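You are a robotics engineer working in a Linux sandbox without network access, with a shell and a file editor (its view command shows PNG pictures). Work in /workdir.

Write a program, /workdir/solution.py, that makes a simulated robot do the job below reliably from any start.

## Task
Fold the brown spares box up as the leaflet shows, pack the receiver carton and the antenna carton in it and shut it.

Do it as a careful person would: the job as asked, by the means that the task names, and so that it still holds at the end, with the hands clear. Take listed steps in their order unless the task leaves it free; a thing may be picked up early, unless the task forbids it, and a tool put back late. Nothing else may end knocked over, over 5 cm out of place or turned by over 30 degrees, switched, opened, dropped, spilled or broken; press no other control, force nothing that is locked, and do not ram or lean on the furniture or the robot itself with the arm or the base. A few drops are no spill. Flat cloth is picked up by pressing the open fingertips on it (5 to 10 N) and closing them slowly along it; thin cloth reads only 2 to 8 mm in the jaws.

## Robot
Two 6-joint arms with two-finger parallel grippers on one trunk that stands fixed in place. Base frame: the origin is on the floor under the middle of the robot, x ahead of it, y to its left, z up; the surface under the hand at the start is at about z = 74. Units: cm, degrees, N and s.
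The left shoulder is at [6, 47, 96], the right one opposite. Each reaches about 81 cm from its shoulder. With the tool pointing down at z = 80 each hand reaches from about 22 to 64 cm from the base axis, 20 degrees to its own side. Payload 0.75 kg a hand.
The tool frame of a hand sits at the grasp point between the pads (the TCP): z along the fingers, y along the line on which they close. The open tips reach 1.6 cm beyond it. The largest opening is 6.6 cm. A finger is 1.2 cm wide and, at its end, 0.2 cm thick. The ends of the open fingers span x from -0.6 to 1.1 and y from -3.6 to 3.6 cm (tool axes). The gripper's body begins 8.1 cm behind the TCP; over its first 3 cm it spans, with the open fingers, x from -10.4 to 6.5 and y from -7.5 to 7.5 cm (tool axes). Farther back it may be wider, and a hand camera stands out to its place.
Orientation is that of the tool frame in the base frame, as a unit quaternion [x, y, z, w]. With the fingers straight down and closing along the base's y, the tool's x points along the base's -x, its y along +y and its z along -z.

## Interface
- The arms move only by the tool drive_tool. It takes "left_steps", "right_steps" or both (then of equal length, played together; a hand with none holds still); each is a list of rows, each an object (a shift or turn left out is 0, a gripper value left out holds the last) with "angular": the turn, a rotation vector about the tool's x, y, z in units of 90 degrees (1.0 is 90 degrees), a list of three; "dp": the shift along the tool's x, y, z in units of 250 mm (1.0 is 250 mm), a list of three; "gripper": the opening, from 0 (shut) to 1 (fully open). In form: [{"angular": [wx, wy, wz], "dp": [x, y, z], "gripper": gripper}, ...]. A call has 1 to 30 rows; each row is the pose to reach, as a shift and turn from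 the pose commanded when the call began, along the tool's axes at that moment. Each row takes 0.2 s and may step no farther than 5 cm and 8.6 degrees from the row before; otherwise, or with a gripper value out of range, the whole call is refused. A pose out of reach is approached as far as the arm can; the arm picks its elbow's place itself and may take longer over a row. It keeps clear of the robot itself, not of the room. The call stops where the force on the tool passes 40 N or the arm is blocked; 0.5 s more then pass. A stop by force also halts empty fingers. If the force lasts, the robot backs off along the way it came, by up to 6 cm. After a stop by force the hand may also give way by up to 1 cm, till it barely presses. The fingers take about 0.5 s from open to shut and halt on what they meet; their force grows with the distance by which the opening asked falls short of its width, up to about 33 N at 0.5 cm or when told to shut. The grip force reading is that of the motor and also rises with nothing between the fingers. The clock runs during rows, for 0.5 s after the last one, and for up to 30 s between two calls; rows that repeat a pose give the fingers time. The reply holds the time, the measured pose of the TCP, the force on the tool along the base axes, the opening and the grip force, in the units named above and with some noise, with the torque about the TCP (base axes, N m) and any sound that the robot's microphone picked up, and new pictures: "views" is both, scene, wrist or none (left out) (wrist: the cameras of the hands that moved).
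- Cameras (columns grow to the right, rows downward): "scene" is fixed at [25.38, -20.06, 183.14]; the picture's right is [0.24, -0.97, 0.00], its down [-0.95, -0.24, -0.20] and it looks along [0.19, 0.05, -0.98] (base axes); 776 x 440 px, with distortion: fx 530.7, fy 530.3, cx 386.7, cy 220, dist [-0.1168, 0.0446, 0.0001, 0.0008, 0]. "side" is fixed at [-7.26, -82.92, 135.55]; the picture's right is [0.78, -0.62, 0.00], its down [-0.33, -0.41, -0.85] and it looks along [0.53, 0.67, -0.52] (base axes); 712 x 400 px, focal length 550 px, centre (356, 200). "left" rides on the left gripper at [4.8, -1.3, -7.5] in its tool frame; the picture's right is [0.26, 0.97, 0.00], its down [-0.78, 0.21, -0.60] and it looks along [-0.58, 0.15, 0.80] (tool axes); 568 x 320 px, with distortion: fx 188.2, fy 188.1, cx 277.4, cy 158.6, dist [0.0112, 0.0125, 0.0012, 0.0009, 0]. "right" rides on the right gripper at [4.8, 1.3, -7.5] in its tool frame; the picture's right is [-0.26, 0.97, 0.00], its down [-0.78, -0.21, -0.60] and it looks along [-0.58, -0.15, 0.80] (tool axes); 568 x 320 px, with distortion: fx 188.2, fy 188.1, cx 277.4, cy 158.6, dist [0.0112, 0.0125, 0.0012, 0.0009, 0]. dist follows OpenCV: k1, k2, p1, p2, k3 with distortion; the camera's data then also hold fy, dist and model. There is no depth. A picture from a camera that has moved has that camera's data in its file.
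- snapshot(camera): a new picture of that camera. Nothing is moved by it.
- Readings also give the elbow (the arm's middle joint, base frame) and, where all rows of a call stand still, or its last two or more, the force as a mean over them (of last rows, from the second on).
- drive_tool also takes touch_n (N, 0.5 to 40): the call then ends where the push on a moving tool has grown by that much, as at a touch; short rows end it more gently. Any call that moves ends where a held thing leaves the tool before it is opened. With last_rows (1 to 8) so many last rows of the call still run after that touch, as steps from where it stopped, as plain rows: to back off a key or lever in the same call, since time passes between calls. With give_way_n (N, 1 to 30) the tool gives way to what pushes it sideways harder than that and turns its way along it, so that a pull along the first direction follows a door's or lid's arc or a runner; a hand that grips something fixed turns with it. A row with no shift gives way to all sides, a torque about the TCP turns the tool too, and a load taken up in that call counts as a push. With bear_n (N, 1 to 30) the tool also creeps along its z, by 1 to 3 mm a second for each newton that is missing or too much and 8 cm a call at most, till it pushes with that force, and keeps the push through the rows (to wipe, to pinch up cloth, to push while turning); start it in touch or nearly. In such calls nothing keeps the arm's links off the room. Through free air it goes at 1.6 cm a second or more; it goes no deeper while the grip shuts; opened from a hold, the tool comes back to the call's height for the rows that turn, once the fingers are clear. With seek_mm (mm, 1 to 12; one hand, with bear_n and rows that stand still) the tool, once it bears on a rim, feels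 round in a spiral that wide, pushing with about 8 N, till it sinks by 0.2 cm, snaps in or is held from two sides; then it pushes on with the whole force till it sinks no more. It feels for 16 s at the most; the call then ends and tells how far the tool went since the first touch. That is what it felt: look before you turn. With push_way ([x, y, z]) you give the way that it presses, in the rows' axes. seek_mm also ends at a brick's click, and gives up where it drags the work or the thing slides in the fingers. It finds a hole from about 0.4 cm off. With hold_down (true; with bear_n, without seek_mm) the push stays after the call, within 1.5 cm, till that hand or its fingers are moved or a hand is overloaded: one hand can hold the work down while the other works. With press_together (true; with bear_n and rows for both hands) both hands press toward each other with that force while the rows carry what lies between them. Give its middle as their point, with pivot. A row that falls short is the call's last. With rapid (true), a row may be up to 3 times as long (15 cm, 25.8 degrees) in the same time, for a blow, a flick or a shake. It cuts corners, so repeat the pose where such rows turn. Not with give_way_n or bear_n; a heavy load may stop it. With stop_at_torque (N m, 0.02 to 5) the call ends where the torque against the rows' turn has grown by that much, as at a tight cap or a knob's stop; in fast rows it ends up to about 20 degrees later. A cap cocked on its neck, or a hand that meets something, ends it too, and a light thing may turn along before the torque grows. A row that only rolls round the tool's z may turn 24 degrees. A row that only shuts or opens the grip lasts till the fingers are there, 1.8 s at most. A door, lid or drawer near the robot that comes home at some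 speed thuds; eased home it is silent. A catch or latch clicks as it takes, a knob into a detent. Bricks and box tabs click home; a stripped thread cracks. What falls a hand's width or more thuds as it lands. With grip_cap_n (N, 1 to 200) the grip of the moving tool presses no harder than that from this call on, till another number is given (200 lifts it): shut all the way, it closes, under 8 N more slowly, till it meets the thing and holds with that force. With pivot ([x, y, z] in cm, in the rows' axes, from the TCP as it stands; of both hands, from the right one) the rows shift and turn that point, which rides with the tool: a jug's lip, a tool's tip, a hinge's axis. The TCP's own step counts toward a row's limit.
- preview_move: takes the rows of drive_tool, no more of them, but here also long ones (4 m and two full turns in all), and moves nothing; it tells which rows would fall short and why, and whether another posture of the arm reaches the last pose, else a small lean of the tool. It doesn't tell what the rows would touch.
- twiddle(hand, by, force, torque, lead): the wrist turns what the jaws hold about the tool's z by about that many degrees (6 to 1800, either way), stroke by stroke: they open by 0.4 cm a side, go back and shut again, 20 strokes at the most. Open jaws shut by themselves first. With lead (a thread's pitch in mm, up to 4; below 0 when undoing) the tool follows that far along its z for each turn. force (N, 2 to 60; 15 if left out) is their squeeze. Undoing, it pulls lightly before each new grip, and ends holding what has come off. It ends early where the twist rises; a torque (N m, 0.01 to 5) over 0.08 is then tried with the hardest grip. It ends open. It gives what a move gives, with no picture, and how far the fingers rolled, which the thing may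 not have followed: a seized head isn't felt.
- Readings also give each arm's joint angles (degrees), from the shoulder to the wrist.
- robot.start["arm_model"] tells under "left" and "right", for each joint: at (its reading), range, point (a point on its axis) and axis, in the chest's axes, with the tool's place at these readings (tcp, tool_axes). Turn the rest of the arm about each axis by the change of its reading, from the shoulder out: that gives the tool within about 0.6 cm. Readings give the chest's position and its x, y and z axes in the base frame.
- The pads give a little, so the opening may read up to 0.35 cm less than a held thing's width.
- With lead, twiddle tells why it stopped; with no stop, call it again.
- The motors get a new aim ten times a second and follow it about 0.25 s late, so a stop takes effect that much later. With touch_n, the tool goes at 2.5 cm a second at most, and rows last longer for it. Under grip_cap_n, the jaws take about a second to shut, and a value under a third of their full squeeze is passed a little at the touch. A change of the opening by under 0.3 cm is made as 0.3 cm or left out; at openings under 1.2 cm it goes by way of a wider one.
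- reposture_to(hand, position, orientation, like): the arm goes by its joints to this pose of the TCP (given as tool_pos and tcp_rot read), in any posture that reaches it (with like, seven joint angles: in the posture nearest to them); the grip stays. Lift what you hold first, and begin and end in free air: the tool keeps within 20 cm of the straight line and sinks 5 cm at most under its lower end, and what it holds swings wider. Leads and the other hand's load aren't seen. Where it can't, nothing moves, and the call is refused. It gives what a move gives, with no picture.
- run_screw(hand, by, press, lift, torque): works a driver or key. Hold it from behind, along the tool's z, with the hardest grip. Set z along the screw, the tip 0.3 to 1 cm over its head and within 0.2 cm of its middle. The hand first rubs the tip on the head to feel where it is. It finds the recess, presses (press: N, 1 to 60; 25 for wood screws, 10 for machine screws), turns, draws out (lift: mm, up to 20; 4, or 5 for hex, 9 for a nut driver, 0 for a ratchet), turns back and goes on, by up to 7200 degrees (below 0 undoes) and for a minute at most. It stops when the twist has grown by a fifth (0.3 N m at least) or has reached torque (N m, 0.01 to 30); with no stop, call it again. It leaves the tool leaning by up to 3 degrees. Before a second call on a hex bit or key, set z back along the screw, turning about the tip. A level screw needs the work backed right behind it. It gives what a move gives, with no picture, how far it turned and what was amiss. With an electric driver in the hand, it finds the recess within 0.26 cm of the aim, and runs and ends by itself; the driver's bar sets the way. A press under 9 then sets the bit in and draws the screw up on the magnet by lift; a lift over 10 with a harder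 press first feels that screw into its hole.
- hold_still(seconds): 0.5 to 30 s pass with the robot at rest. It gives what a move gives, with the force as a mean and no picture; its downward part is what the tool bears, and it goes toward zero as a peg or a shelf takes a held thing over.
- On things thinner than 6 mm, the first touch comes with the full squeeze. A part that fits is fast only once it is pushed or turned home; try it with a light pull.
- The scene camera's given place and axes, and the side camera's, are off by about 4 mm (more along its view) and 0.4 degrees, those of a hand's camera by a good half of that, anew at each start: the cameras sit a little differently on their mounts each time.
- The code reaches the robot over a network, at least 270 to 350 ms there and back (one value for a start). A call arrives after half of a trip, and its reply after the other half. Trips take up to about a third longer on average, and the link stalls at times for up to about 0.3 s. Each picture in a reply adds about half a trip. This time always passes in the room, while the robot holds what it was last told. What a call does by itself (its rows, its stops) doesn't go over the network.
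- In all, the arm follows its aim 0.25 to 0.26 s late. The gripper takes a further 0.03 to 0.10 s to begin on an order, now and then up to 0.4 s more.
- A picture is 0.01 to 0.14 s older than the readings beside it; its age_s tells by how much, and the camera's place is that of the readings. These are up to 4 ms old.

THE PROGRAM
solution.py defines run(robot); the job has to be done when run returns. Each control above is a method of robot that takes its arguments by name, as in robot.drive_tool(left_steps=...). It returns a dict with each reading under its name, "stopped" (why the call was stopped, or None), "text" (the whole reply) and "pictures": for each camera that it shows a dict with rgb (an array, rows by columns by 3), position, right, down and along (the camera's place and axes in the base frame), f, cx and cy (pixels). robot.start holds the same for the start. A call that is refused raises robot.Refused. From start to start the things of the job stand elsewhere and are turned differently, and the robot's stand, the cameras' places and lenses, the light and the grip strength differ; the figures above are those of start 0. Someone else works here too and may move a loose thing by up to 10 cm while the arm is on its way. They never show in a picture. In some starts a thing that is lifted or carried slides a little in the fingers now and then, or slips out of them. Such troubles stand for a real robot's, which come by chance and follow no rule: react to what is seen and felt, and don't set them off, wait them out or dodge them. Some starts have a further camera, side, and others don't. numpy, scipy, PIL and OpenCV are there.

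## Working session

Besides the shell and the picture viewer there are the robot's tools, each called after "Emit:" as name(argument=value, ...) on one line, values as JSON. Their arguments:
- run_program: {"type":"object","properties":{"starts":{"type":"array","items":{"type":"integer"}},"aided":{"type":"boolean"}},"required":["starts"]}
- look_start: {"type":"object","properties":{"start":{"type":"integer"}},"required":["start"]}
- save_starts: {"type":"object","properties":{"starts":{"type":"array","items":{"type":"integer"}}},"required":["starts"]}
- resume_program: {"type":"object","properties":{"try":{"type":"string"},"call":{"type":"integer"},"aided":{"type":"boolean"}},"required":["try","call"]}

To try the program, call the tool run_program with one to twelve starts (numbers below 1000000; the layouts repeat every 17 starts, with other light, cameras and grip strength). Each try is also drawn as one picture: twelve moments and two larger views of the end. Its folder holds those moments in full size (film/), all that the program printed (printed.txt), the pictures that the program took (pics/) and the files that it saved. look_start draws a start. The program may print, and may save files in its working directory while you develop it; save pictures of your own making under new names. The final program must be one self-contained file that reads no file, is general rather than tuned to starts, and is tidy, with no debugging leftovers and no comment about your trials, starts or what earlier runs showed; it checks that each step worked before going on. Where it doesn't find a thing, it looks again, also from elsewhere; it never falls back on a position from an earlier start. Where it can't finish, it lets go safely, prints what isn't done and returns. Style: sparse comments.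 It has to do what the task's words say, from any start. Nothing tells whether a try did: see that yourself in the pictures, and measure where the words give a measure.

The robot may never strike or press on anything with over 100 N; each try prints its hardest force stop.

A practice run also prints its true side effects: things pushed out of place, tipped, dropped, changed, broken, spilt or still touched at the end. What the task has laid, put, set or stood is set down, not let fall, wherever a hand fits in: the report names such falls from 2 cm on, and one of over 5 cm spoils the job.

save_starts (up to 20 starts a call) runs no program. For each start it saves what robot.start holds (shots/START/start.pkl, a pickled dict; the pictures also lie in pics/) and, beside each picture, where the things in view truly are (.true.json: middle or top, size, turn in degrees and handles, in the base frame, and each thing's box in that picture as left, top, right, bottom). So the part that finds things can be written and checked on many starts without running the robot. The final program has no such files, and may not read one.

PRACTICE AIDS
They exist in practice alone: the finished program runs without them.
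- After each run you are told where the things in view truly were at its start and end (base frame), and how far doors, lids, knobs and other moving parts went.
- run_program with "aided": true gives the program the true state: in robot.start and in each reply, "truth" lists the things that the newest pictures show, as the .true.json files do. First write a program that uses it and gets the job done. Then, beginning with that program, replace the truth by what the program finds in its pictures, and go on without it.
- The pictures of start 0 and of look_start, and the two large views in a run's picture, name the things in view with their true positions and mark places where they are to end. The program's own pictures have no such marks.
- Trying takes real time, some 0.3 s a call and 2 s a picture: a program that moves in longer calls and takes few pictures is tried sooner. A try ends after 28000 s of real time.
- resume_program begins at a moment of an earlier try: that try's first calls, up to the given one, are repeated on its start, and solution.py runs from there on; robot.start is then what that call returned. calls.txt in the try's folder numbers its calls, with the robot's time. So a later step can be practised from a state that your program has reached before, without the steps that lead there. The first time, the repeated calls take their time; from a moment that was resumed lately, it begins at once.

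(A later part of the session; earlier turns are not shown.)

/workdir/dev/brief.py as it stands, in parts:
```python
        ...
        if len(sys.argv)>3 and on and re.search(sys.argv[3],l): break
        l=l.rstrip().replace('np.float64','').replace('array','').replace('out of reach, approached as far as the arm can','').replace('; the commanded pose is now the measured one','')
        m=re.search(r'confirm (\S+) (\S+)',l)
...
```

Emit:
run_program(starts=[101,202,303,404,505,606,707,808], aided=true)

```text
start 101: the program ran to its end; ended at 1738 s after 719 calls; force stops 0; side effects: none; picture: runs/074_start101/film.png
truly, at the start (base frame, cm): brown spares box middle [35.4, -11.6, 74.1], turned 152.0 degrees; receiver carton middle [29.5, 16.3, 74.8], turned -32.0 degrees; brown spares box inside top [35.3, -11.7, 74.3], turned 152.0 degrees; antenna carton middle [41.7, 24.0, 74.8], turned -109.0 degrees; brown spares box right side middle [25.6, -6.5, 74.1], turned to -0.0 degrees (shut 90.0, open 0.0); brown spares box front wall middle [40.7, -1.4, 74.1], turned to -0.0 degrees (shut 90.0, open 0.0); brown spares box right front ear middle [30.9, 3.5, 74.1], turned to -0.0 degrees (shut 90.0, open 0.0); brown spares box wall top middle [42.2, 1.5, 74.1], turned to -0.0 degrees (shut 90.0, open 0.0); brown spares box inner wall middle [43.7, 4.2, 74.1], turned to -0.0 degrees (shut 90.0, open 0.0); brown spares box left side middle [45.2, -16.7, 74.1], turned to -0.0 degrees (shut 90.0, open 0.0); brown spares box back wall middle [30.0, -21.8, 74.1], turned to -0.0 degrees (shut 90.0, open 0.0); brown spares box right back ear middle [20.4, -16.5, 74.1], turned to 0.0 degrees (shut 90.0, open 0.0); brown spares box left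 front ear middle [50.4, -6.7, 74.1], turned to -0.0 degrees (shut 90.0, open 0.0); brown spares box left back ear middle [39.9, -26.7, 74.1], turned to 0.0 degrees (shut 90.0, open 0.0); grey cell spacer middle [49.0, 43.5, 75.0], turned -90.0 degrees; brown spares box lid middle [24.9, -31.5, 74.1], turned to -0.0 degrees (shut 90.0, open 0.0)
truly, at the end (base frame, cm): brown spares box middle [39.9, 8.0, 74.1], turned 178.0 degrees; receiver carton middle [39.3, 4.8, 75.1], turned -2.0 degrees; brown spares box inside top [39.9, 7.8, 74.3], turned 178.0 degrees; antenna carton middle [39.7, 10.8, 75.1], turned -1.0 degrees; grey cell spacer middle [49.0, 43.5, 75.0], turned -90.0 degrees; brown spares box wall top middle [40.2, 16.3, 79.9], turned to 89.8 degrees (shut 90.0, open 0.0); brown spares box right front ear middle [34.9, 16.4, 77.0], turned to 89.6 degrees (shut 90.0, open 0.0); brown spares box front wall middle [40.2, 16.6, 77.0], turned to 89.5 degrees (shut 90.0, open 0.0); brown spares box inner wall middle [40.1, 15.9, 77.0], turned to 89.5 degrees (shut 90.0, open 0.0); brown spares box lid flap middle [40.1, 15.5, 77.1], turned to 86.5 degrees (shut 90.0, open 0.0); orange t-shirt middle [43.4, -72.2, 78.0], its own corners (two of the hem, then the upper outer ends) [[44.3, -60.4, 74.2], [45.2, -73.3, 74.2], [33.0, -62.1, 74.2], [50.4, -64.9, 74.1]], the middle of its top edge [41.0, -85.6, 74.5], 13% lying open; blue pack lid middle [57.7, 43.5, 75.7], turned -90.0 degrees; cell holder middle [51.0, 62.0, 79.4], turned -90.0 degrees; brown spares box left front ear middle [45.4, 16.2, 77.0], turned to 89.6 degrees (shut 90.0, open 0.0); brown spares box right side middle [31.8, 8.2, 77.0], turned to 89.5 degrees (shut 90.0, open 0.0); brown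 spares box right lid wing middle [32.2, 7.8, 77.4], turned to 88.9 degrees (shut 90.0, open 0.0)
truly, parts that move: brown spares box right side turns from 90 (shut) to 0 (open) degrees: -0 at the start, -0 to 135.4 on the way, 89.5 at the end; brown spares box front wall turns from 90 (shut) to 0 (open) degrees: -0 at the start, -0.6 to 90.5 on the way, 89.5 at the end; brown spares box right front ear turns from 90 (shut) to 0 (open) degrees: -0 at the start, -2.1 to 149.8 on the way, 89.6 at the end; brown spares box wall top turns from 90 (shut) to 0 (open) degrees: -0 at the start, -0.1 to 97.6 on the way, 89.8 at the end; brown spares box inner wall turns from 90 (shut) to 0 (open) degrees: -0 at the start, -0 to 110 on the way, 89.5 at the end; brown spares box left side turns from 90 (shut) to 0 (open) degrees: -0 at the start, -0 to 135.3 on the way, 89.5 at the end; brown spares box back wall turns from 90 (shut) to 0 (open) degrees: -0 at the start, -0.1 to 90.5 on the way, 87.8 at the end; brown spares box right back ear turns from 90 (shut) to 0 (open) degrees: 0 at the start, -2 to 166.9 on the way, 89.6 at the end

start 202: the program ran to its end; ended at 1869 s after 769 calls; force stops 0; side effects: none; picture: runs/074_start202/film.png
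truly, at the start (base frame, cm): brown spares box middle [38.7, -27.5, 74.1], turned 165.0 degrees; receiver carton middle [31.3, 11.1, 74.8], turned 61.0 degrees; brown spares box inside top [38.7, -27.6, 74.3], turned 165.0 degrees; antenna carton middle [44.9, 13.2, 74.8], turned 51.0 degrees; brown spares box inner wall middle [43.3, -10.2, 74.1], turned to -0.0 degrees (shut 90.0, open 0.0); brown spares box left side middle [49.4, -30.2, 74.1], turned to -0.0 degrees (shut 90.0, open 0.0); brown spares box front wall middle [41.7, -16.3, 74.1], turned to -0.0 degrees (shut 90.0, open 0.0); brown spares box right front ear middle [30.9, -13.8, 74.1], turned to -0.0 degrees (shut 90.0, open 0.0); brown spares box wall top middle [42.5, -13.2, 74.1], turned to -0.0 degrees (shut 90.0, open 0.0); brown spares box back wall middle [35.8, -38.6, 74.1], turned to -0.0 degrees (shut 90.0, open 0.0); brown spares box left front ear middle [52.2, -19.3, 74.1], turned to -0.0 degrees (shut 90.0, open 0.0); brown spares box right side middle [28.1, -24.7, 74.1], turned to -0.0 degrees (shut 90.0, open 0.0); brown spares box left back ear middle [46.5, -41.1, 74.1], turned to 0.0 degrees (shut 90.0, open 0.0); brown spares box right back ear middle [25.3, -35.6, 74.1], turned to 0.0 degrees (shut 90.0, open 0.0); box leaflet middle [68.5, -13.6, 87.3], turned -72.0 degrees; brown spares box lid middle [33.1, -49.3, 74.1], turned to 0.0 degrees (shut 90.0, open 0.0)
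truly, at the end (base frame, cm): brown spares box middle [38.1, 7.8, 74.1], turned 178.0 degrees; receiver carton middle [37.3, 4.8, 75.1], turned 178.0 degrees; brown spares box inside top [38.1, 7.6, 74.3], turned 178.0 degrees; antenna carton middle [37.7, 10.5, 75.1], turned 178.0 degrees; brown spares box wall top middle [38.4, 16.2, 79.8], turned to 91.1 degrees (shut 90.0, open 0.0); grey cell spacer middle [49.0, 33.5, 75.0], turned -90.0 degrees; brown spares box right front ear middle [33.2, 16.3, 77.0], turned to 89.6 degrees (shut 90.0, open 0.0); cell holder middle [51.0, 52.0, 79.4], turned -90.0 degrees; brown spares box front wall middle [38.4, 16.5, 77.0], turned to 89.5 degrees (shut 90.0, open 0.0); brown spares box inner wall middle [38.4, 15.8, 77.0], turned to 88.2 degrees (shut 90.0, open 0.0); brown spares box lid flap middle [38.4, 15.3, 76.9], turned to 85.6 degrees (shut 90.0, open 0.0); brown spares box left front ear middle [43.6, 16.0, 77.0], turned to 89.6 degrees (shut 90.0, open 0.0); blue pack lid middle [57.7, 33.5, 75.7], turned -90.0 degrees; brown spares box right side middle [30.0, 8.1, 77.0], turned to 89.6 degrees (shut 90.0, open 0.0); brown spares box right lid wing middle [30.4, 7.6, 77.3], turned to 90.5 degrees (shut 90.0, open 0.0); lithium cell middle [48.5, 68.7, 77.9], turned 90.0 degrees
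truly, parts that move: brown spares box inner wall turns from 90 (shut) to 0 (open) degrees: -0 at the start, -0 to 109.8 on the way, 88.2 at the end; brown spares box left side turns from 90 (shut) to 0 (open) degrees: -0 at the start, -0 to 133.7 on the way, 89.6 at the end; brown spares box front wall turns from 90 (shut) to 0 (open) degrees: -0 at the start, -0.2 to 90.5 on the way, 89.5 at the end; brown spares box right front ear turns from 90 (shut) to 0 (open) degrees: -0 at the start, -2.5 to 150.5 on the way, 89.6 at the end; brown spares box wall top turns from 90 (shut) to 0 (open) degrees: -0 at the start, -0.1 to 97.8 on the way, 91.1 at the end; brown spares box back wall turns from 90 (shut) to 0 (open) degrees: -0 at the start, -0.3 to 90.5 on the way, 87.9 at the end; brown spares box left front ear turns from 90 (shut) to 0 (open) degrees: -0 at the start, -0 to 144 on the way, 89.6 at the end; brown spares box right side turns from 90 (shut) to 0 (open) degrees: -0 at the start, -0 to 135.7 on the way, 89.6 at the end
Trouble (put the receiver carton aside): the receiver carton is not in the jaws
Trouble (fold the far side up): the card slipped out of the pinch

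start 303: the program ran to its end; ended at 1074 s after 455 calls; force stops 0; side effects: none; picture: runs/074_start303/film.png
truly, at the start (base frame, cm): brown spares box middle [34.6, -10.9, 74.1], turned 158.0 degrees; receiver carton middle [28.8, 16.6, 74.8], turned 61.0 degrees; brown spares box inside top [34.5, -11.0, 74.3], turned 158.0 degrees; antenna carton middle [42.7, 17.2, 74.8], turned 126.0 degrees; brown spares box right side middle [24.4, -6.7, 74.1], turned to -0.0 degrees (shut 90.0, open 0.0); brown spares box back wall middle [30.2, -21.5, 74.1], turned to -0.0 degrees (shut 90.0, open 0.0); brown spares box left side middle [44.8, -15.0, 74.1], turned to -0.0 degrees (shut 90.0, open 0.0); brown spares box front wall middle [39.0, -0.2, 74.1], turned to -0.0 degrees (shut 90.0, open 0.0); brown spares box right front ear middle [28.7, 3.7, 74.1], turned to -0.0 degrees (shut 90.0, open 0.0); brown spares box inner wall middle [41.4, 5.7, 74.1], turned to -0.0 degrees (shut 90.0, open 0.0); brown spares box right back ear middle [20.2, -17.1, 74.1], turned to 0.0 degrees (shut 90.0, open 0.0); brown spares box wall top middle [40.2, 2.8, 74.1], turned to -0.0 degrees (shut 90.0, open 0.0); brown spares box left back ear middle [40.5, -25.5, 74.1], turned to 0.0 degrees (shut 90.0, open 0.0); brown spares box left front ear middle [49.0, -4.6, 74.1], turned to -0.0 degrees (shut 90.0, open 0.0); brown spares box lid middle [26.1, -31.7, 74.1], turned to -0.0 degrees (shut 90.0, open 0.0); brown spares box right lid wing middle [16.8, -28.3, 74.1], turned to 0.0 degrees (shut 90.0, open 0.0)
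truly, at the end (base frame, cm): brown spares box middle [38.8, 1.4, 74.2], turned 179.0 degrees; receiver carton middle [29.9, 53.1, 74.8], turned -179.0 degrees; brown spares box inside top [38.8, 1.3, 74.3], turned 179.0 degrees; antenna carton middle [29.3, 43.1, 74.8], turned -180.0 degrees; brown spares box lid flap middle [38.4, -31.6, 74.2], turned to 0.9 degrees (shut 90.0, open 0.0); grey cell spacer middle [49.0, 33.5, 75.0], turned -90.0 degrees; cell holder middle [51.0, 52.0, 79.4], turned -90.0 degrees; brown spares box right lid wing middle [28.6, -21.3, 74.2], turned to 0.3 degrees (shut 90.0, open 0.0); brown spares box wall top middle [39.0, 13.5, 79.0], turned to 49.9 degrees (shut 90.0, open 0.0); brown spares box lid middle [38.5, -21.1, 74.1], turned to 0.0 degrees (shut 90.0, open 0.0); brown spares box inner wall middle [39.0, 10.8, 80.2], turned to 60.6 degrees (shut 90.0, open 0.0); brown spares box right front ear middle [33.3, 10.2, 77.4], turned to 82.9 degrees (shut 90.0, open 0.0); blue pack lid middle [57.7, 33.5, 75.7], turned -90.0 degrees; brown spares box front wall middle [39.0, 11.9, 76.4], turned to 52.0 degrees (shut 90.0, open 0.0); lithium cell middle [48.5, 68.7, 77.9], turned 90.0 degrees; gold thumb nut middle [59.2, 45.8, 74.6], turned -90.0 degrees
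truly, parts that move: brown spares box right side turns from 90 (shut) to 0 (open) degrees: -0 at the start, -0 to 135.1 on the way, 82.4 at the end; brown spares box back wall turns from 90 (shut) to 0 (open) degrees: -0 at the start, -2 to 0.8 on the way, -0.1 at the end; brown spares box left side turns from 90 (shut) to 0 (open) degrees: -0 at the start, -0 to 133 on the way, 82.8 at the end; brown spares box front wall turns from 90 (shut) to 0 (open) degrees: -0 at the start, -0.2 to 90.5 on the way, 52 at the end; brown spares box right front ear turns from 90 (shut) to 0 (open) degrees: -0 at the start, -1.5 to 149.6 on the way, 82.9 at the end; brown spares box inner wall turns from 90 (shut) to 0 (open) degrees: -0 at the start, -0 to 110.3 on the way, 60.6 at the end; brown spares box right back ear turns from 90 (shut) to 0 (open) degrees: 0 at the start, -1.5 to 144.7 on the way, 77.5 at the end; brown spares box wall top turns from 90 (shut) to 0 (open) degrees: -0 at the start, -0.1 to 97.1 on the way, 49.9 at the end
Trouble (roll the front wall over): the tabs did not click
Trouble (roll the front wall over): the inner wall is bent out of shape
Trouble (roll the front wall over): the inner wall is bent out of shape
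Trouble (roll the front wall over): the inner wall is bent out of shape
Not done: roll the front wall over, square the back ears, start the flap, fold the back wall up, fold the far wing in, fold the near wing in, fold the flap in, pack the receiver carton, pack the antenna carton, shut the lid

start 404: the program ran to its end; ended at 1729 s after 735 calls; force stops 0; side effects: none; picture: runs/074_start404/film.png
truly, at the start (base frame, cm): brown spares box middle [42.0, -10.6, 74.1], turned 151.0 degrees; receiver carton middle [38.2, 15.1, 74.8], turned 54.0 degrees; brown spares box inside top [41.9, -10.8, 74.3], turned 151.0 degrees; antenna carton middle [61.6, 17.6, 74.8], turned -127.0 degrees; brown spares box right back ear middle [26.9, -15.2, 74.1], turned to 0.0 degrees (shut 90.0, open 0.0); brown spares box back wall middle [36.5, -20.7, 74.1], turned to -0.0 degrees (shut 90.0, open 0.0); brown spares box right side middle [32.3, -5.3, 74.1], turned to -0.0 degrees (shut 90.0, open 0.0); brown spares box right lid wing middle [22.3, -25.9, 74.1], turned to -0.0 degrees (shut 90.0, open 0.0); brown spares box lid middle [31.2, -30.4, 74.1], turned to 0.0 degrees (shut 90.0, open 0.0); brown spares box left back ear middle [46.3, -25.8, 74.1], turned to 0.0 degrees (shut 90.0, open 0.0); brown spares box left side middle [51.7, -15.9, 74.1], turned to -0.0 degrees (shut 90.0, open 0.0); brown spares box right front ear middle [37.7, 4.5, 74.1], turned to -0.0 degrees (shut 90.0, open 0.0); brown spares box left lid wing middle [39.8, -35.4, 74.1], turned to 0.0 degrees (shut 90.0, open 0.0); brown spares box front wall middle [47.5, -0.5, 74.1], turned to -0.0 degrees (shut 90.0, open 0.0); lithium cell middle [58.5, 73.5, 77.9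], turned 90.0 degrees; lithium cell middle [58.5, 68.7, 77.9], turned 90.0 degrees
truly, at the end (base frame, cm): brown spares box middle [38.5, 6.9, 74.1], turned -179.0 degrees; receiver carton middle [37.9, 3.7, 75.1], turned -180.0 degrees; brown spares box inside top [38.5, 6.8, 74.3], turned -179.0 degrees; antenna carton middle [38.0, 9.8, 75.1], turned -179.0 degrees; brown spares box wall top middle [38.4, 15.3, 79.9], turned to 90.2 degrees (shut 90.0, open 0.0); brown spares box right front ear middle [33.2, 15.2, 77.0], turned to 89.6 degrees (shut 90.0, open 0.0); brown spares box front wall middle [38.4, 15.6, 77.0], turned to 89.5 degrees (shut 90.0, open 0.0); brown spares box inner wall middle [38.4, 14.9, 77.0], turned to 89.1 degrees (shut 90.0, open 0.0); brown spares box lid flap middle [38.4, 14.5, 76.8], turned to 85.6 degrees (shut 90.0, open 0.0); brown spares box left front ear middle [43.6, 15.3, 77.0], turned to 89.6 degrees (shut 90.0, open 0.0); grey cell spacer middle [59.0, 33.5, 75.0], turned -90.0 degrees; brown spares box right side middle [30.3, 6.9, 77.0], turned to 89.6 degrees (shut 90.0, open 0.0); cell holder middle [61.0, 52.0, 79.4], turned -90.0 degrees; brown spares box right lid wing middle [30.7, 6.4, 77.3], turned to 89.1 degrees (shut 90.0, open 0.0); brown spares box lid middle [38.5, 6.2, 79.5], turned to 94.3 degrees (shut 90.0, open 0.0)
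truly, parts that move: brown spares box right back ear turns from 90 (shut) to 0 (open) degrees: 0 at the start, -2.3 to 164.3 on the way, 89.5 at the end; brown spares box back wall turns from 90 (shut) to 0 (open) degrees: -0 at the start, -0.5 to 90.4 on the way, 87.9 at the end; brown spares box right side turns from 90 (shut) to 0 (open) degrees: -0 at the start, -0 to 135.6 on the way, 89.6 at the end; brown spares box right lid wing turns from 90 (shut) to 0 (open) degrees: -0 at the start, -0 to 161.5 on the way, 89.1 at the end; brown spares box lid turns from 90 (shut) to 0 (open) degrees: 0 at the start, -2.4 to 94.3 on the way, 94.3 at the end; brown spares box left back ear turns from 90 (shut) to 0 (open) degrees: 0 at the start, -0.9 to 160.7 on the way, 89.5 at the end; brown spares box left side turns from 90 (shut) to 0 (open) degrees: -0 at the start, -0 to 134.7 on the way, 89.6 at the end; brown spares box right front ear turns from 90 (shut) to 0 (open) degrees: -0 at the start, -2.3 to 155.8 on the way, 89.6 at the end

start 505: the program ran to its end; ended at 1758 s after 729 calls; force stops 0; side effects: none; picture: runs/074_start505/film.png
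truly, at the start (base frame, cm): brown spares box middle [33.3, -8.1, 74.1], turned 145.0 degrees; receiver carton middle [25.2, 24.2, 74.8], turned -62.0 degrees; brown spares box inside top [33.2, -8.2, 74.3], turned 145.0 degrees; antenna carton middle [36.9, 29.8, 74.8], turned 119.0 degrees; grey cell spacer middle [44.0, 48.5, 75.0], turned -90.0 degrees; blue pack lid middle [52.7, 48.5, 75.7], turned -90.0 degrees; brown spares box right side middle [24.2, -1.8, 74.1], turned to -0.0 degrees (shut 90.0, open 0.0); orange fuse middle [59.7, 49.5, 75.9], turned -90.0 degrees; brown spares box right front ear middle [30.6, 7.4, 74.1], turned to -0.0 degrees (shut 90.0, open 0.0); brown spares box inner wall middle [43.4, 6.6, 74.1], turned to -0.0 degrees (shut 90.0, open 0.0); brown spares box front wall middle [39.8, 1.4, 74.1], turned to -0.0 degrees (shut 90.0, open 0.0); brown spares box right back ear middle [17.8, -11.1, 74.1], turned to 0.0 degrees (shut 90.0, open 0.0); brown spares box back wall middle [26.7, -17.6, 74.1], turned to -0.0 degrees (shut 90.0, open 0.0); brown spares box wall top middle [41.7, 4.0, 74.1], turned to -0.0 degrees (shut 90.0, open 0.0); brown spares box left side middle [42.3, -14.4, 74.1], turned to -0.0 degrees (shut 90.0, open 0.0); brown spares box left front ear middle [48.7, -5.1, 74.1], turned to -0.0 degrees (shut 90.0, open 0.0)
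truly, at the end (base frame, cm): brown spares box middle [38.4, 8.4, 74.1], turned 176.0 degrees; receiver carton middle [37.8, 5.2, 75.1], turned -4.0 degrees; brown spares box inside top [38.4, 8.2, 74.3], turned 176.0 degrees; antenna carton middle [38.2, 11.1, 75.1], turned 176.0 degrees; grey cell spacer middle [44.0, 48.5, 75.0], turned -90.0 degrees; orange t-shirt middle [38.4, -67.2, 78.0], its own corners (two of the hem, then the upper outer ends) [[39.3, -55.4, 74.2], [40.2, -68.3, 74.2], [28.0, -57.1, 74.2], [45.4, -59.9, 74.1]], the middle of its top edge [36.0, -80.6, 74.5], 13% lying open; brown spares box wall top middle [39.0, 16.7, 79.8], turned to 91.2 degrees (shut 90.0, open 0.0); brown spares box right front ear middle [33.8, 17.1, 77.0], turned to 89.6 degrees (shut 90.0, open 0.0); blue pack lid middle [52.7, 48.5, 75.7], turned -90.0 degrees; brown spares box front wall middle [39.0, 17.1, 77.0], turned to 89.5 degrees (shut 90.0, open 0.0); brown spares box inner wall middle [39.0, 16.4, 77.0], turned to 88.0 degrees (shut 90.0, open 0.0); brown spares box left front ear middle [44.2, 16.4, 77.0], turned to 89.6 degrees (shut 90.0, open 0.0); cell holder middle [46.0, 67.0, 79.4], turned -90.0 degrees; orange fuse middle [59.7, 49.5, 75.9], turned -90.0 degrees; brown spares box right side middle [30.3, 8.9, 77.0], turned to 89.6 degrees (shut 90.0, open 0.0); gold thumb nut middle [54.2, 60.8, 74.6], turned -90.0 degrees
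truly, parts that move: brown spares box right side turns from 90 (shut) to 0 (open) degrees: -0 at the start, -0 to 134.3 on the way, 89.6 at the end; brown spares box right front ear turns from 90 (shut) to 0 (open) degrees: -0 at the start, -0.3 to 150 on the way, 89.6 at the end; brown spares box inner wall turns from 90 (shut) to 0 (open) degrees: -0 at the start, -0 to 107.7 on the way, 88 at the end; brown spares box front wall turns from 90 (shut) to 0 (open) degrees: -0 at the start, -0.7 to 90.5 on the way, 89.5 at the end; brown spares box right back ear turns from 90 (shut) to 0 (open) degrees: 0 at the start, -0.3 to 163.7 on the way, 89.5 at the end; brown spares box back wall turns from 90 (shut) to 0 (open) degrees: -0 at the start, -0.9 to 90.4 on the way, 87.9 at the end; brown spares box wall top turns from 90 (shut) to 0 (open) degrees: -0 at the start, -0.1 to 98.2 on the way, 91.2 at the end; brown spares box left side turns from 90 (shut) to 0 (open) degrees: -0 at the start, -0 to 134.2 on the way, 89.6 at the end

start 606: the program ran to its end; ended at 1694 s after 703 calls; force stops 0; side effects: none; picture: runs/074_start606/film.png
truly, at the start (base frame, cm): brown spares box middle [39.7, -22.0, 74.1], turned 168.0 degrees; receiver carton middle [33.0, 17.8, 74.8], turned 72.0 degrees; brown spares box inside top [39.7, -22.1, 74.3], turned 168.0 degrees; antenna carton middle [43.0, 18.7, 74.8], turned -116.0 degrees; brown spares box right front ear middle [31.2, -8.7, 74.1], turned to -0.0 degrees (shut 90.0, open 0.0); brown spares box right side middle [28.9, -19.7, 74.1], turned to -0.0 degrees (shut 90.0, open 0.0); brown spares box front wall middle [42.0, -10.7, 74.1], turned to -0.0 degrees (shut 90.0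, open 0.0); brown spares box wall top middle [42.7, -7.5, 74.1], turned to -0.0 degrees (shut 90.0, open 0.0); brown spares box inner wall middle [43.3, -4.5, 74.1], turned to -0.0 degrees (shut 90.0, open 0.0); brown spares box right back ear middle [26.7, -30.8, 74.1], turned to 0.0 degrees (shut 90.0, open 0.0); brown spares box left front ear middle [52.7, -13.1, 74.1], turned to -0.0 degrees (shut 90.0, open 0.0); brown spares box back wall middle [37.4, -33.2, 74.1], turned to -0.0 degrees (shut 90.0, open 0.0); brown spares box left side middle [50.5, -24.2, 74.1], turned to -0.0 degrees (shut 90.0, open 0.0); brown spares box left back ear middle [48.2, -35.2, 74.1], turned to 0.0 degrees (shut 90.0, open 0.0); box leaflet middle [66.7, -6.4, 87.3], turned -97.0 degrees; brown spares box right lid wing middle [25.4, -42.4, 74.1], turned to 0.0 degrees (shut 90.0, open 0.0)
truly, at the end (base frame, cm): brown spares box middle [38.8, 7.8, 74.1], turned 175.0 degrees; receiver carton middle [38.0, 4.6, 75.1], turned 175.0 degrees; brown spares box inside top [38.8, 7.6, 74.3], turned 175.0 degrees; antenna carton middle [38.5, 10.6, 75.1], turned -5.0 degrees; grey cell spacer middle [49.0, 38.5, 75.0], turned -90.0 degrees; brown spares box wall top middle [39.5, 16.1, 79.9], turned to 89.5 degrees (shut 90.0, open 0.0); brown spares box right front ear middle [34.3, 16.5, 77.0], turned to 89.6 degrees (shut 90.0, open 0.0); brown spares box front wall middle [39.5, 16.4, 77.0], turned to 89.5 degrees (shut 90.0, open 0.0); cell holder middle [51.0, 57.0, 79.4], turned -90.0 degrees; brown spares box inner wall middle [39.5, 15.7, 77.0], turned to 89.8 degrees (shut 90.0, open 0.0); brown spares box lid flap middle [39.4, 15.3, 76.8], turned to 85.4 degrees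 (shut 90.0, open 0.0); brown spares box left front ear middle [44.7, 15.7, 77.0], turned to 89.6 degrees (shut 90.0, open 0.0); blue pack lid middle [57.7, 38.5, 75.7], turned -90.0 degrees; brown spares box right side middle [30.7, 8.5, 77.0], turned to 89.6 degrees (shut 90.0, open 0.0); orange t-shirt middle [43.3, -77.2, 78.0], its own corners (two of the hem, then the upper outer ends) [[44.3, -65.5, 74.2], [45.2, -78.3, 74.2], [32.9, -67.1, 74.2], [50.4, -69.9, 74.1]], the middle of its top edge [40.9, -90.6, 74.5], 13% lying open; brown spares box right lid wing middle [31.1, 8.0, 77.3], turned to 88.9 degrees (shut 90.0, open 0.0)
truly, parts that move: brown spares box right front ear turns from 90 (shut) to 0 (open) degrees: -0 at the start, -0.1 to 147.9 on the way, 89.6 at the end; brown spares box right side turns from 90 (shut) to 0 (open) degrees: -0 at the start, -0 to 132.9 on the way, 89.6 at the end; brown spares box front wall turns from 90 (shut) to 0 (open) degrees: -0 at the start, -0.2 to 90.5 on the way, 89.5 at the end; brown spares box wall top turns from 90 (shut) to 0 (open) degrees: -0 at the start, -0.1 to 97.3 on the way, 89.5 at the end; brown spares box inner wall turns from 90 (shut) to 0 (open) degrees: -0 at the start, -0 to 107.1 on the way, 89.8 at the end; brown spares box right back ear turns from 90 (shut) to 0 (open) degrees: 0 at the start, 0 to 168.1 on the way, 89.5 at the end; brown spares box left front ear turns from 90 (shut) to 0 (open) degrees: -0 at the start, -0.6 to 144.1 on the way, 89.6 at the end; brown spares box back wall turns from 90 (shut) to 0 (open) degrees: -0 at the start, -0.1 to 90.5 on the way, 87.9 at the end

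start 707: the program ran to its end; ended at 1785 s after 744 calls; force stops 0; side effects: none; picture: runs/074_start707/film.png
truly, at the start (base frame, cm): brown spares box middle [40.5, 1.7, 74.1], turned 164.0 degrees; receiver carton middle [33.3, 29.1, 74.8], turned -5.0 degrees; brown spares box inside top [40.5, 1.6, 74.3], turned 164.0 degrees; antenna carton middle [49.5, 29.9, 74.8], turned -103.0 degrees; brown spares box right back ear middle [26.9, -6.0, 74.1], turned to 0.0 degrees (shut 90.0, open 0.0); brown spares box right side middle [29.9, 4.8, 74.1], turned to -0.0 degrees (shut 90.0, open 0.0); brown spares box inner wall middle [45.5, 18.9, 74.1], turned to 0.0 degrees (shut 90.0, open 0.0); brown spares box back wall middle [37.4, -9.3, 74.1], turned to -0.0 degrees (shut 90.0, open 0.0); grey cell spacer middle [54.0, 48.5, 75.0], turned -90.0 degrees; brown spares box wall top middle [44.6, 15.9, 74.1], turned to -0.0 degrees (shut 90.0, open 0.0); brown spares box right lid wing middle [24.7, -17.5, 74.1], turned to 0.0 degrees (shut 90.0, open 0.0); brown spares box right front ear middle [33.1, 15.6, 74.1], turned to -0.0 degrees (shut 90.0, open 0.0); brown spares box front wall middle [43.7, 12.8, 74.1], turned to -0.0 degrees (shut 90.0, open 0.0); brown spares box lid middle [34.3, -19.9, 74.1], turned to 0.0 degrees (shut 90.0, open 0.0); blue pack lid middle [62.7, 48.5, 75.7], turned -90.0 degrees; brown spares box left back ear middle [48.0, -12.1, 74.1], turned to 0.0 degrees (shut 90.0, open 0.0)
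truly, at the end (base frame, cm): brown spares box middle [39.3, 9.1, 74.1], turned 177.0 degrees; receiver carton middle [38.6, 5.9, 75.1], turned -3.0 degrees; brown spares box inside top [39.3, 8.9, 74.3], turned 177.0 degrees; antenna carton middle [38.7, 12.1, 75.1], turned -3.0 degrees; brown spares box wall top middle [39.7, 17.4, 79.9], turned to 90.3 degrees (shut 90.0, open 0.0); brown spares box right front ear middle [34.5, 17.7, 77.0], turned to 89.6 degrees (shut 90.0, open 0.0); brown spares box front wall middle [39.7, 17.8, 77.0], turned to 89.5 degrees (shut 90.0, open 0.0); brown spares box inner wall middle [39.7, 17.1, 77.0], turned to 89.0 degrees (shut 90.0, open 0.0); brown spares box lid flap middle [39.7, 16.6, 76.9], turned to 85.7 degrees (shut 90.0, open 0.0); orange t-shirt middle [48.3, -67.2, 78.0], its own corners (two of the hem, then the upper outer ends) [[49.3, -55.5, 74.2], [50.2, -68.3, 74.2], [37.9, -57.1, 74.2], [55.4, -59.9, 74.1]], the middle of its top edge [45.9, -80.6, 74.5], 13% lying open; grey cell spacer middle [54.0, 48.5, 75.0], turned -90.0 degrees; brown spares box left front ear middle [44.9, 17.2, 77.0], turned to 89.6 degrees (shut 90.0, open 0.0); brown spares box right side middle [31.2, 9.5, 77.0], turned to 89.6 degrees (shut 90.0, open 0.0); brown spares box right lid wing middle [31.6, 9.0, 77.3], turned to 88.7 degrees (shut 90.0, open 0.0); brown spares box lid middle [39.3, 8.4, 79.6], turned to 94.1 degrees (shut 90.0, open 0.0); blue pack lid middle [62.7, 48.5, 75.7], turned -90.0 degrees
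truly, parts that move: brown spares box right back ear turns from 90 (shut) to 0 (open) degrees: 0 at the start, -0.9 to 164.1 on the way, 89.5 at the end; brown spares box right side turns from 90 (shut) to 0 (open) degrees: -0 at the start, -0 to 134.7 on the way, 89.6 at the end; brown spares box inner wall turns from 90 (shut) to 0 (open) degrees: 0 at the start, 0 to 107.3 on the way, 89 at the end; brown spares box back wall turns from 90 (shut) to 0 (open) degrees: -0 at the start, -0.3 to 90.4 on the way, 87.9 at the end; brown spares box wall top turns from 90 (shut) to 0 (open) degrees: -0 at the start, -0.1 to 97.9 on the way, 90.3 at the end; brown spares box right lid wing turns from 90 (shut) to 0 (open) degrees: 0 at the start, 0 to 159.4 on the way, 88.7 at the end; brown spares box right front ear turns from 90 (shut) to 0 (open) degrees: -0 at the start, -1 to 146 on the way, 89.6 at the end; brown spares box front wall turns from 90 (shut) to 0 (open) degrees: -0 at the start, -0.2 to 90.5 on the way, 89.5 at the end

start 808: the program ran to its end; ended at 1997 s after 844 calls; force stops 0; side effects: none; picture: runs/074_start808/film.png
truly, at the start (base frame, cm): brown spares box middle [33.4, -16.7, 74.1], turned 155.0 degrees; receiver carton middle [33.4, 16.0, 74.8], turned -8.0 degrees; brown spares box inside top [33.3, -16.9, 74.3], turned 155.0 degrees; antenna carton middle [39.6, 7.6, 74.8], turned 2.0 degrees; brown spares box inner wall middle [41.1, -0.6, 74.1], turned to -0.0 degrees (shut 90.0, open 0.0); brown spares box right front ear middle [28.3, -1.9, 74.1], turned to -0.0 degrees (shut 90.0, open 0.0); brown spares box wall top middle [39.7, -3.4, 74.1], turned to -0.0 degrees (shut 90.0, open 0.0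); brown spares box front wall middle [38.3, -6.3, 74.1], turned to -0.0 degrees (shut 90.0, open 0.0); brown spares box right side middle [23.4, -12.0, 74.1], turned to -0.0 degrees (shut 90.0, open 0.0); brown spares box left front ear middle [48.2, -11.3, 74.1], turned to -0.0 degrees (shut 90.0, open 0.0); brown spares box back wall middle [28.5, -27.2, 74.1], turned to -0.0 degrees (shut 90.0, open 0.0); brown spares box left side middle [43.4, -21.5, 74.1], turned to -0.0 degrees (shut 90.0, open 0.0); brown spares box right back ear middle [18.6, -22.2, 74.1], turned to 0.0 degrees (shut 90.0, open 0.0); brown spares box left back ear middle [38.5, -31.6, 74.1], turned to 0.0 degrees (shut 90.0, open 0.0); grey cell spacer middle [49.0, 33.5, 75.0], turned -90.0 degrees; brown spares box lid middle [23.7, -37.1, 74.1], turned to -0.0 degrees (shut 90.0, open 0.0)
truly, at the end (base frame, cm): brown spares box middle [39.2, 8.5, 74.1], turned 179.0 degrees; receiver carton middle [38.7, 5.2, 75.1], turned -1.0 degrees; brown spares box inside top [39.2, 8.3, 74.3], turned 179.0 degrees; antenna carton middle [38.7, 11.1, 75.1], turned 0.0 degrees; brown spares box wall top middle [39.2, 16.8, 79.8], turned to 92.2 degrees (shut 90.0, open 0.0); grey cell spacer middle [49.0, 33.5, 75.0], turned -90.0 degrees; brown spares box right front ear middle [34.0, 16.8, 77.0], turned to 89.6 degrees (shut 90.0, open 0.0); cell holder middle [51.0, 52.0, 79.4], turned -90.0 degrees; brown spares box front wall middle [39.2, 17.1, 77.0], turned to 89.5 degrees (shut 90.0, open 0.0); brown spares box inner wall middle [39.2, 16.4, 77.0], turned to 87.1 degrees (shut 90.0, open 0.0); brown spares box lid flap middle [39.2, 16.0, 76.9], turned to 85.9 degrees (shut 90.0, open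 0.0); brown spares box left front ear middle [44.5, 16.8, 77.0], turned to 89.6 degrees (shut 90.0, open 0.0); blue pack lid middle [57.7, 33.5, 75.7], turned -90.0 degrees; lithium cell middle [48.5, 68.7, 77.9], turned 90.0 degrees; gold thumb nut middle [59.2, 45.8, 74.6], turned -90.0 degrees; brown spares box right side middle [31.0, 8.5, 77.0], turned to 89.6 degrees (shut 90.0, open 0.0)
truly, parts that move: brown spares box inner wall turns from 90 (shut) to 0 (open) degrees: -0 at the start, -0 to 110.5 on the way, 87.1 at the end; brown spares box right front ear turns from 90 (shut) to 0 (open) degrees: -0 at the start, -1.8 to 150.2 on the way, 89.6 at the end; brown spares box wall top turns from 90 (shut) to 0 (open) degrees: -0 at the start, -0.2 to 97.9 on the way, 92.2 at the end; brown spares box front wall turns from 90 (shut) to 0 (open) degrees: -0 at the start, -0.2 to 90.5 on the way, 89.5 at the end; brown spares box right side turns from 90 (shut) to 0 (open) degrees: -0 at the start, -0 to 135.3 on the way, 89.6 at the end; brown spares box left front ear turns from 90 (shut) to 0 (open) degrees: -0 at the start, -2.3 to 142.2 on the way, 89.6 at the end; brown spares box back wall turns from 90 (shut) to 0 (open) degrees: -0 at the start, -0.1 to 90.5 on the way, 87.9 at the end; brown spares box left side turns from 90 (shut) to 0 (open) degrees: -0 at the start, -0 to 133.2 on the way, 89.6 at the end
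Trouble (fold the near wing in): the card slipped out of the pinch
Trouble (fold the near wing in): the card slipped out of the pinch
```

```bash
cd /workdir; python3 dev/brief.py 074_start303 'roll the front' | cut -c1-240 | head -40; python3 dev/brief.py 074_start202 'put the receiver' 'put the antenna' | cut -c1-240; grep -B4 -h 'slipped out' runs/074_start{202,808}/dbg.txt | grep -E 'torque|rolled' | sed 's/np.float64//g; s/array//g' | cut -c1-230; for d in runs/07[034]*; do echo "$d $(grep -c pressed $d/dbg.txt) $(grep -h -A30 'roll the front' $d/dbg.txt | grep -E ' (braced|shut) ' | head -2 | sed 's/ |.*) /|/' | cut -c1-150 | tr '\n' ' ')"; done
```

```text
#### /workdir/runs/074_start303
== [366] roll the front wall over
[378] up ENf=85 EFf=85 fro=77 inn=29
[381] rest ENf=81 EFf=78 fro=37 inn=17
[388] braced [-0.18 4.07 4.07] 2.38 0.1 SN=92 SF=91 ENf=88 ENb=80 EFf=88 fro=31
[391] up ENf=90 EFf=90 fro=90 top=6 inn=23
  left the tool
[398] rolled [-4.37 -0.01 0.31] 4.0 2.2 top=94 inn=46
  left the tool
[406] shut 1.96 [-3.81 -8.06 1.93] 17.4 ENb=78 EFb=74 top=86 inn=80
[414] landed [ 4.72 -8.1 6.21] [-3.91 -8.6 2.07] (38.8,1.1,179) d(0.1,-0.6,0) t1 SN=88 SF=88 top=73 inn=100
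[417] pressed [ 4.7 -8.08 6.12] [2.2, 7.4, 20.6] [-3.83 -8.59 1.44] [0.2, -0.4, 14.7] 8.5 (38.7,1.1,180) d(0.2,-0.6,1) 
[419] squeezed 1.43 21.0 (38.7,1.1,180) d(0.2,-0.6,1) 
[422] pressed [ 4.7 -8.06 6.12] [2.2, 10.6, 25.7] [-3.8 -8.58 0.82] [0.3, -1.1, 14.4] 8.2 (38.7,1.1,180) d(0.2,-0.6,1) 
[424] squeezed 1.43 21.0 (38.7,1.1,180) d(0.2,-0.6,1) 
[427] pressed [ 4.7 -8.04 6.12] [2.1, 1.7, 29.8] [-3.78 -8.52 0.34] [1.1, -0.3, 16.9] 8.4 (38.7,1.0,180) d(0.2,-0.5,1) 
[429] squeezed 1.46 20.6 (38.7,1.0,180) d(0.2,-0.5,1) 
[432] pressed [ 4.7 -8.02 6.11] [2.2, 3.5, 31.0] [-3.79 -8.52 0.33] [-4.5, 5.6, 20.3] 8.9 (38.7,1.0,180) d(0.2,-0.5,1) 
[434] squeezed 1.4 20.6 (38.7,1.0,180) d(0.2,-0.5,1) 
[443] open 4.98 [-4.1 -6.93 1.53] 0.3 (39.0,1.0,179) d(-0.1,-0.5,0) fro=86 top=55 inn=77
!! [444] the tabs did not click
[445] (38.8,1.5,179) d(0.1,-1.0,0) t4 inn=74 bac=-2
[450] look 0.63 (38.8,1.4,179) d(0.4,-1.5,0) ENf=83 fro=52 top=50 inn=61
  believed {'SF': 90, 'SN': 80, 'inn': 90, 'ENb': 79, 'EFb': 90, 'ENf': 79, 'EFf': 79, 'fro': 40, 'top': 25}
!! [450] the inner wall is bent out of shape
[451] (38.8,1.4,179) d(0.4,-1.5,0) 
[452] look 0.76 (38.8,1.4,179) d(0.4,-1.5,0) 
  believed {'SF': 90, 'SN': 80, 'inn': 90, 'ENb': 79, 'EFb': 90, 'ENf': 79, 'EFf': 79, 'fro': 40, 'top': 25}
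!! [452] the inner wall is bent out of shape
[453] (38.8,1.4,179) d(0.4,-1.5,0) 
[454] look 0.76 (38.8,1.4,179) d(0.4,-1.5,0) 
  believed {'SF': 90, 'SN': 80, 'inn': 90, 'ENb': 79, 'EFb': 90, 'ENf': 79, 'EFf': 79, 'fro': 40, 'top': 25}
!! [454] the inner wall is bent out of shape
[455] (38.8,1.4,179) d(0.4,-1.5,0) 
#### /workdir/runs/074_start202
== [30] put the receiver carton aside
[31] scene receiver 31.5 11.8 60 0.83
[34] hover receiver 31.2 11.2 60 0.83 ([31.3, 11.1, 74.8], 61.0)
[39] gripped 0.0 15.0 [0.09 0.08 0.28] (38.7,-27.5,165) d(0.0,0.6,-1) 
!! [40] the receiver carton is not in the jaws
[41] (38.7,-27.5,165) d(0.0,0.6,-1) 
[47] look 0.62 (38.7,-27.5,165) d(-0.0,0.6,-1) 
  believed {}
[48] scene receiver 38.2 17.5 57 0.82
[51] hover receiver 38.0 16.8 57 0.83 ([38.0, 16.7, 74.8], 57.0)
[56] gripped 5.05 15.6 [-0.11 -0.06 0.41] (38.7,-27.5,165) d(-0.0,0.6,-1) 
[63] down 5.05 16.1 [0. 0.07 0.43] (38.7,-27.5,165) d(-0.0,0.6,-1) 
  torque [ 0.66  0.34 -0.17 -0.75]
[200] rolled [0.   0.15 0.12] [([-0.03,  0.12,  0.06]), 6.3, 9.7, (6.27, 9.6), (6.24, 9.4), (6.2, 9.7), (6.14, 7.7), (5.12, 0.1)] | (34.1,-8.4,179) d(0.1,0.5,-0) SF=10
  torque [ 0.19 -0.02 -0.13 -0.05 -0.02 -0.09]
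[634] rolled [-0.58 -0.4   0.3 ] [([ 0.02,  0.08, -0.  ]), 4.65, 0.1, (4.65, 0.0)] | (38.1,9.0,176) d(0.0,-0.4,-1) SN=90 SF=90 ENf=90 ENb=91 EFb=88 top=92 inn=87 WF=90 fla=22
  torque [ 0.49  0.19 -0.05 -0.16 -0.11 -0.22]
[664] rolled [-0.81 -0.54 -0.  ] [([ 0.05, -0.03, -0.02]), 4.91, 0.2, (4.89, 0.0)] | (38.4,9.6,179) d(-0.2,-0.9,2) SN=90 SF=89 ENf=90 ENb=91 EFb=88 top=92 inn=87 WF=90 fla=22
runs/070_start25 1 [352] braced [-0.24  4.12  4.22] 2.48 0.1|SN=92 SF=85 ENf=88 ENb=78 EFf=88 EFb=76 fro=34 inn=16 [372] shut 0.86 [-4.01 -8.52  1.85] 15.0|SN=88 SF=88 ENf=90 ENb=75 EFf=90 EFb=75 fro=90 top=70 inn=110 
runs/070_start28 1 [388] braced [-0.18  4.2   4.02] 2.29 0.0|SN=92 SF=85 ENf=88 ENb=80 EFf=78 EFb=76 fro=31 inn=17 [407] shut 1.48 [-3.85 -8.1   2.04] 18.3|SN=89 SF=89 ENf=90 ENb=78 EFf=90 EFb=72 fro=89 top=75 inn=96 
runs/070_start30 0 [398] braced [-0.2   3.97  4.27] 2.35 0.1|SN=92 SF=87 ENf=88 ENb=82 EFf=89 EFb=80 fro=36 inn=17 [419] shut 0.84 [-3.88 -8.35  1.91] 30.1|SN=89 SF=89 ENf=90 ENb=79 EFf=90 EFb=77 fro=90 top=82 inn=99 
runs/070_start31 1 [377] braced [-0.35  4.22  4.12] 2.35 0.0|SN=92 SF=89 ENf=88 ENb=80 EFf=85 EFb=78 fro=33 inn=17 [396] shut 1.77 [-3.93 -7.99  2.  ] 21.9|SN=89 SF=90 ENf=90 ENb=79 EFf=90 EFb=74 fro=89 top=81 inn=86 
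runs/073_start17 1 [369] braced [-0.2   4.18  4.06] 2.28 0.1|SN=89 SF=91 ENf=84 ENb=80 EFf=87 EFb=82 fro=31 inn=17 [388] shut 1.6 [-3.89 -7.96  2.13] 21.9|SN=89 SF=90 ENf=90 ENb=79 EFf=90 EFb=79 fro=89 top=78 inn=91 
runs/073_start30 1 [398] braced [-0.39  4.09  4.26] 2.52 0.1|SN=92 SF=89 ENf=88 ENb=82 EFf=84 EFb=79 fro=35 inn=16 [417] shut 0.84 [-4.03 -8.27  1.89] 30.8|SN=88 SF=88 ENf=90 ENb=78 EFf=90 EFb=77 fro=90 top=74 inn=106 
runs/073_start32 1 [370] braced [-0.04  4.02  4.02] 2.26 0.1|SN=91 SF=90 ENf=87 ENb=78 EFf=86 EFb=81 fro=32 inn=16 [389] shut 0.86 [-3.78 -8.41  2.03] 16.8|SN=89 SF=89 ENf=90 ENb=77 EFf=90 EFb=76 fro=90 top=80 inn=101 
runs/073_start33 1 [388] braced [-0.25  4.2   4.12] 2.42 0.1|SN=92 SF=91 ENf=88 ENb=81 EFf=87 EFb=77 fro=33 inn=15 [407] shut 0.81 [-3.94 -8.25  1.89] 26.6|SN=91 SF=91 ENf=90 ENb=80 EFf=90 EFb=78 fro=90 top=66 inn=114 
runs/074_start101 1 [376] braced [-0.22  4.26  4.01] 2.36 0.1|SN=92 SF=91 ENf=88 ENb=82 EFf=88 EFb=80 fro=32 inn=16 [396] shut 1.9 [-3.73 -7.88  2.08] 20.2|SN=90 SF=90 ENf=90 ENb=82 EFf=90 EFb=75 fro=89 top=85 inn=81 
runs/074_start202 1 [427] braced [-0.08  3.83  4.31] 2.64 0.2|SN=90 SF=90 ENf=86 ENb=83 EFf=85 EFb=85 fro=33 inn=17 [445] shut 0.86 [-4.18 -8.29  2.14] 13.4|SN=90 SF=89 ENf=90 ENb=79 EFf=90 EFb=79 fro=90 top=70 inn=110 
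runs/074_start303 4 [388] braced [-0.18  4.07  4.07] 2.38 0.1|SN=92 SF=91 ENf=88 ENb=80 EFf=88 EFb=78 fro=31 inn=17 [406] shut 1.96 [-3.81 -8.06  1.93] 17.4|SN=90 SF=90 ENf=90 ENb=78 EFf=90 EFb=74 fro=89 top=86 inn=80 
runs/074_start404 1 [359] braced [-0.14  3.93  4.24] 2.44 0.0|SN=92 SF=88 ENf=88 ENb=86 EFf=83 EFb=80 fro=34 inn=15 [379] shut 1.89 [-3.91 -7.92  2.23] 21.4|SN=90 SF=90 ENf=90 ENb=82 EFf=90 EFb=76 fro=89 top=84 inn=81 
runs/074_start505 1 [387] braced [-0.09  4.14  3.99] 2.3 0.1|SN=90 SF=91 ENf=86 ENb=78 EFf=87 EFb=79 fro=32 inn=17 [406] shut 1.38 [-3.85 -7.94  2.09] 22.1|SN=90 SF=90 ENf=90 ENb=78 EFf=90 EFb=76 fro=89 top=73 inn=100 
runs/074_start606 1 [360] braced [-0.36  4.26  4.04] 2.31 0.0|SN=92 SF=90 ENf=88 ENb=81 EFf=85 EFb=79 fro=32 inn=17 [379] shut 0.81 [-3.95 -8.3   2.01] 33.3|SN=88 SF=88 ENf=90 ENb=78 EFf=90 EFb=75 fro=90 top=73 inn=107 
runs/074_start707 1 [403] braced [-0.23  4.34  3.91] 2.3 0.2|SN=90 SF=92 ENf=85 ENb=77 EFf=88 EFb=78 fro=32 inn=16 [421] shut 1.84 [-4.22 -7.99  2.16] 23.9|SN=90 SF=91 ENf=90 ENb=77 EFf=90 EFb=79 fro=89 top=85 inn=81 
runs/074_start808 1 [417] braced [-0.28  4.14  4.01] 2.29 0.0|SN=91 SF=90 ENf=88 ENb=81 EFf=86 EFb=79 fro=32 inn=16 [435] shut 0.83 [-4.06 -8.17  2.03] 33.2|SN=92 SF=91 ENf=90 ENb=82 EFf=90 EFb=80 fro=90 top=70 inn=110 
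```

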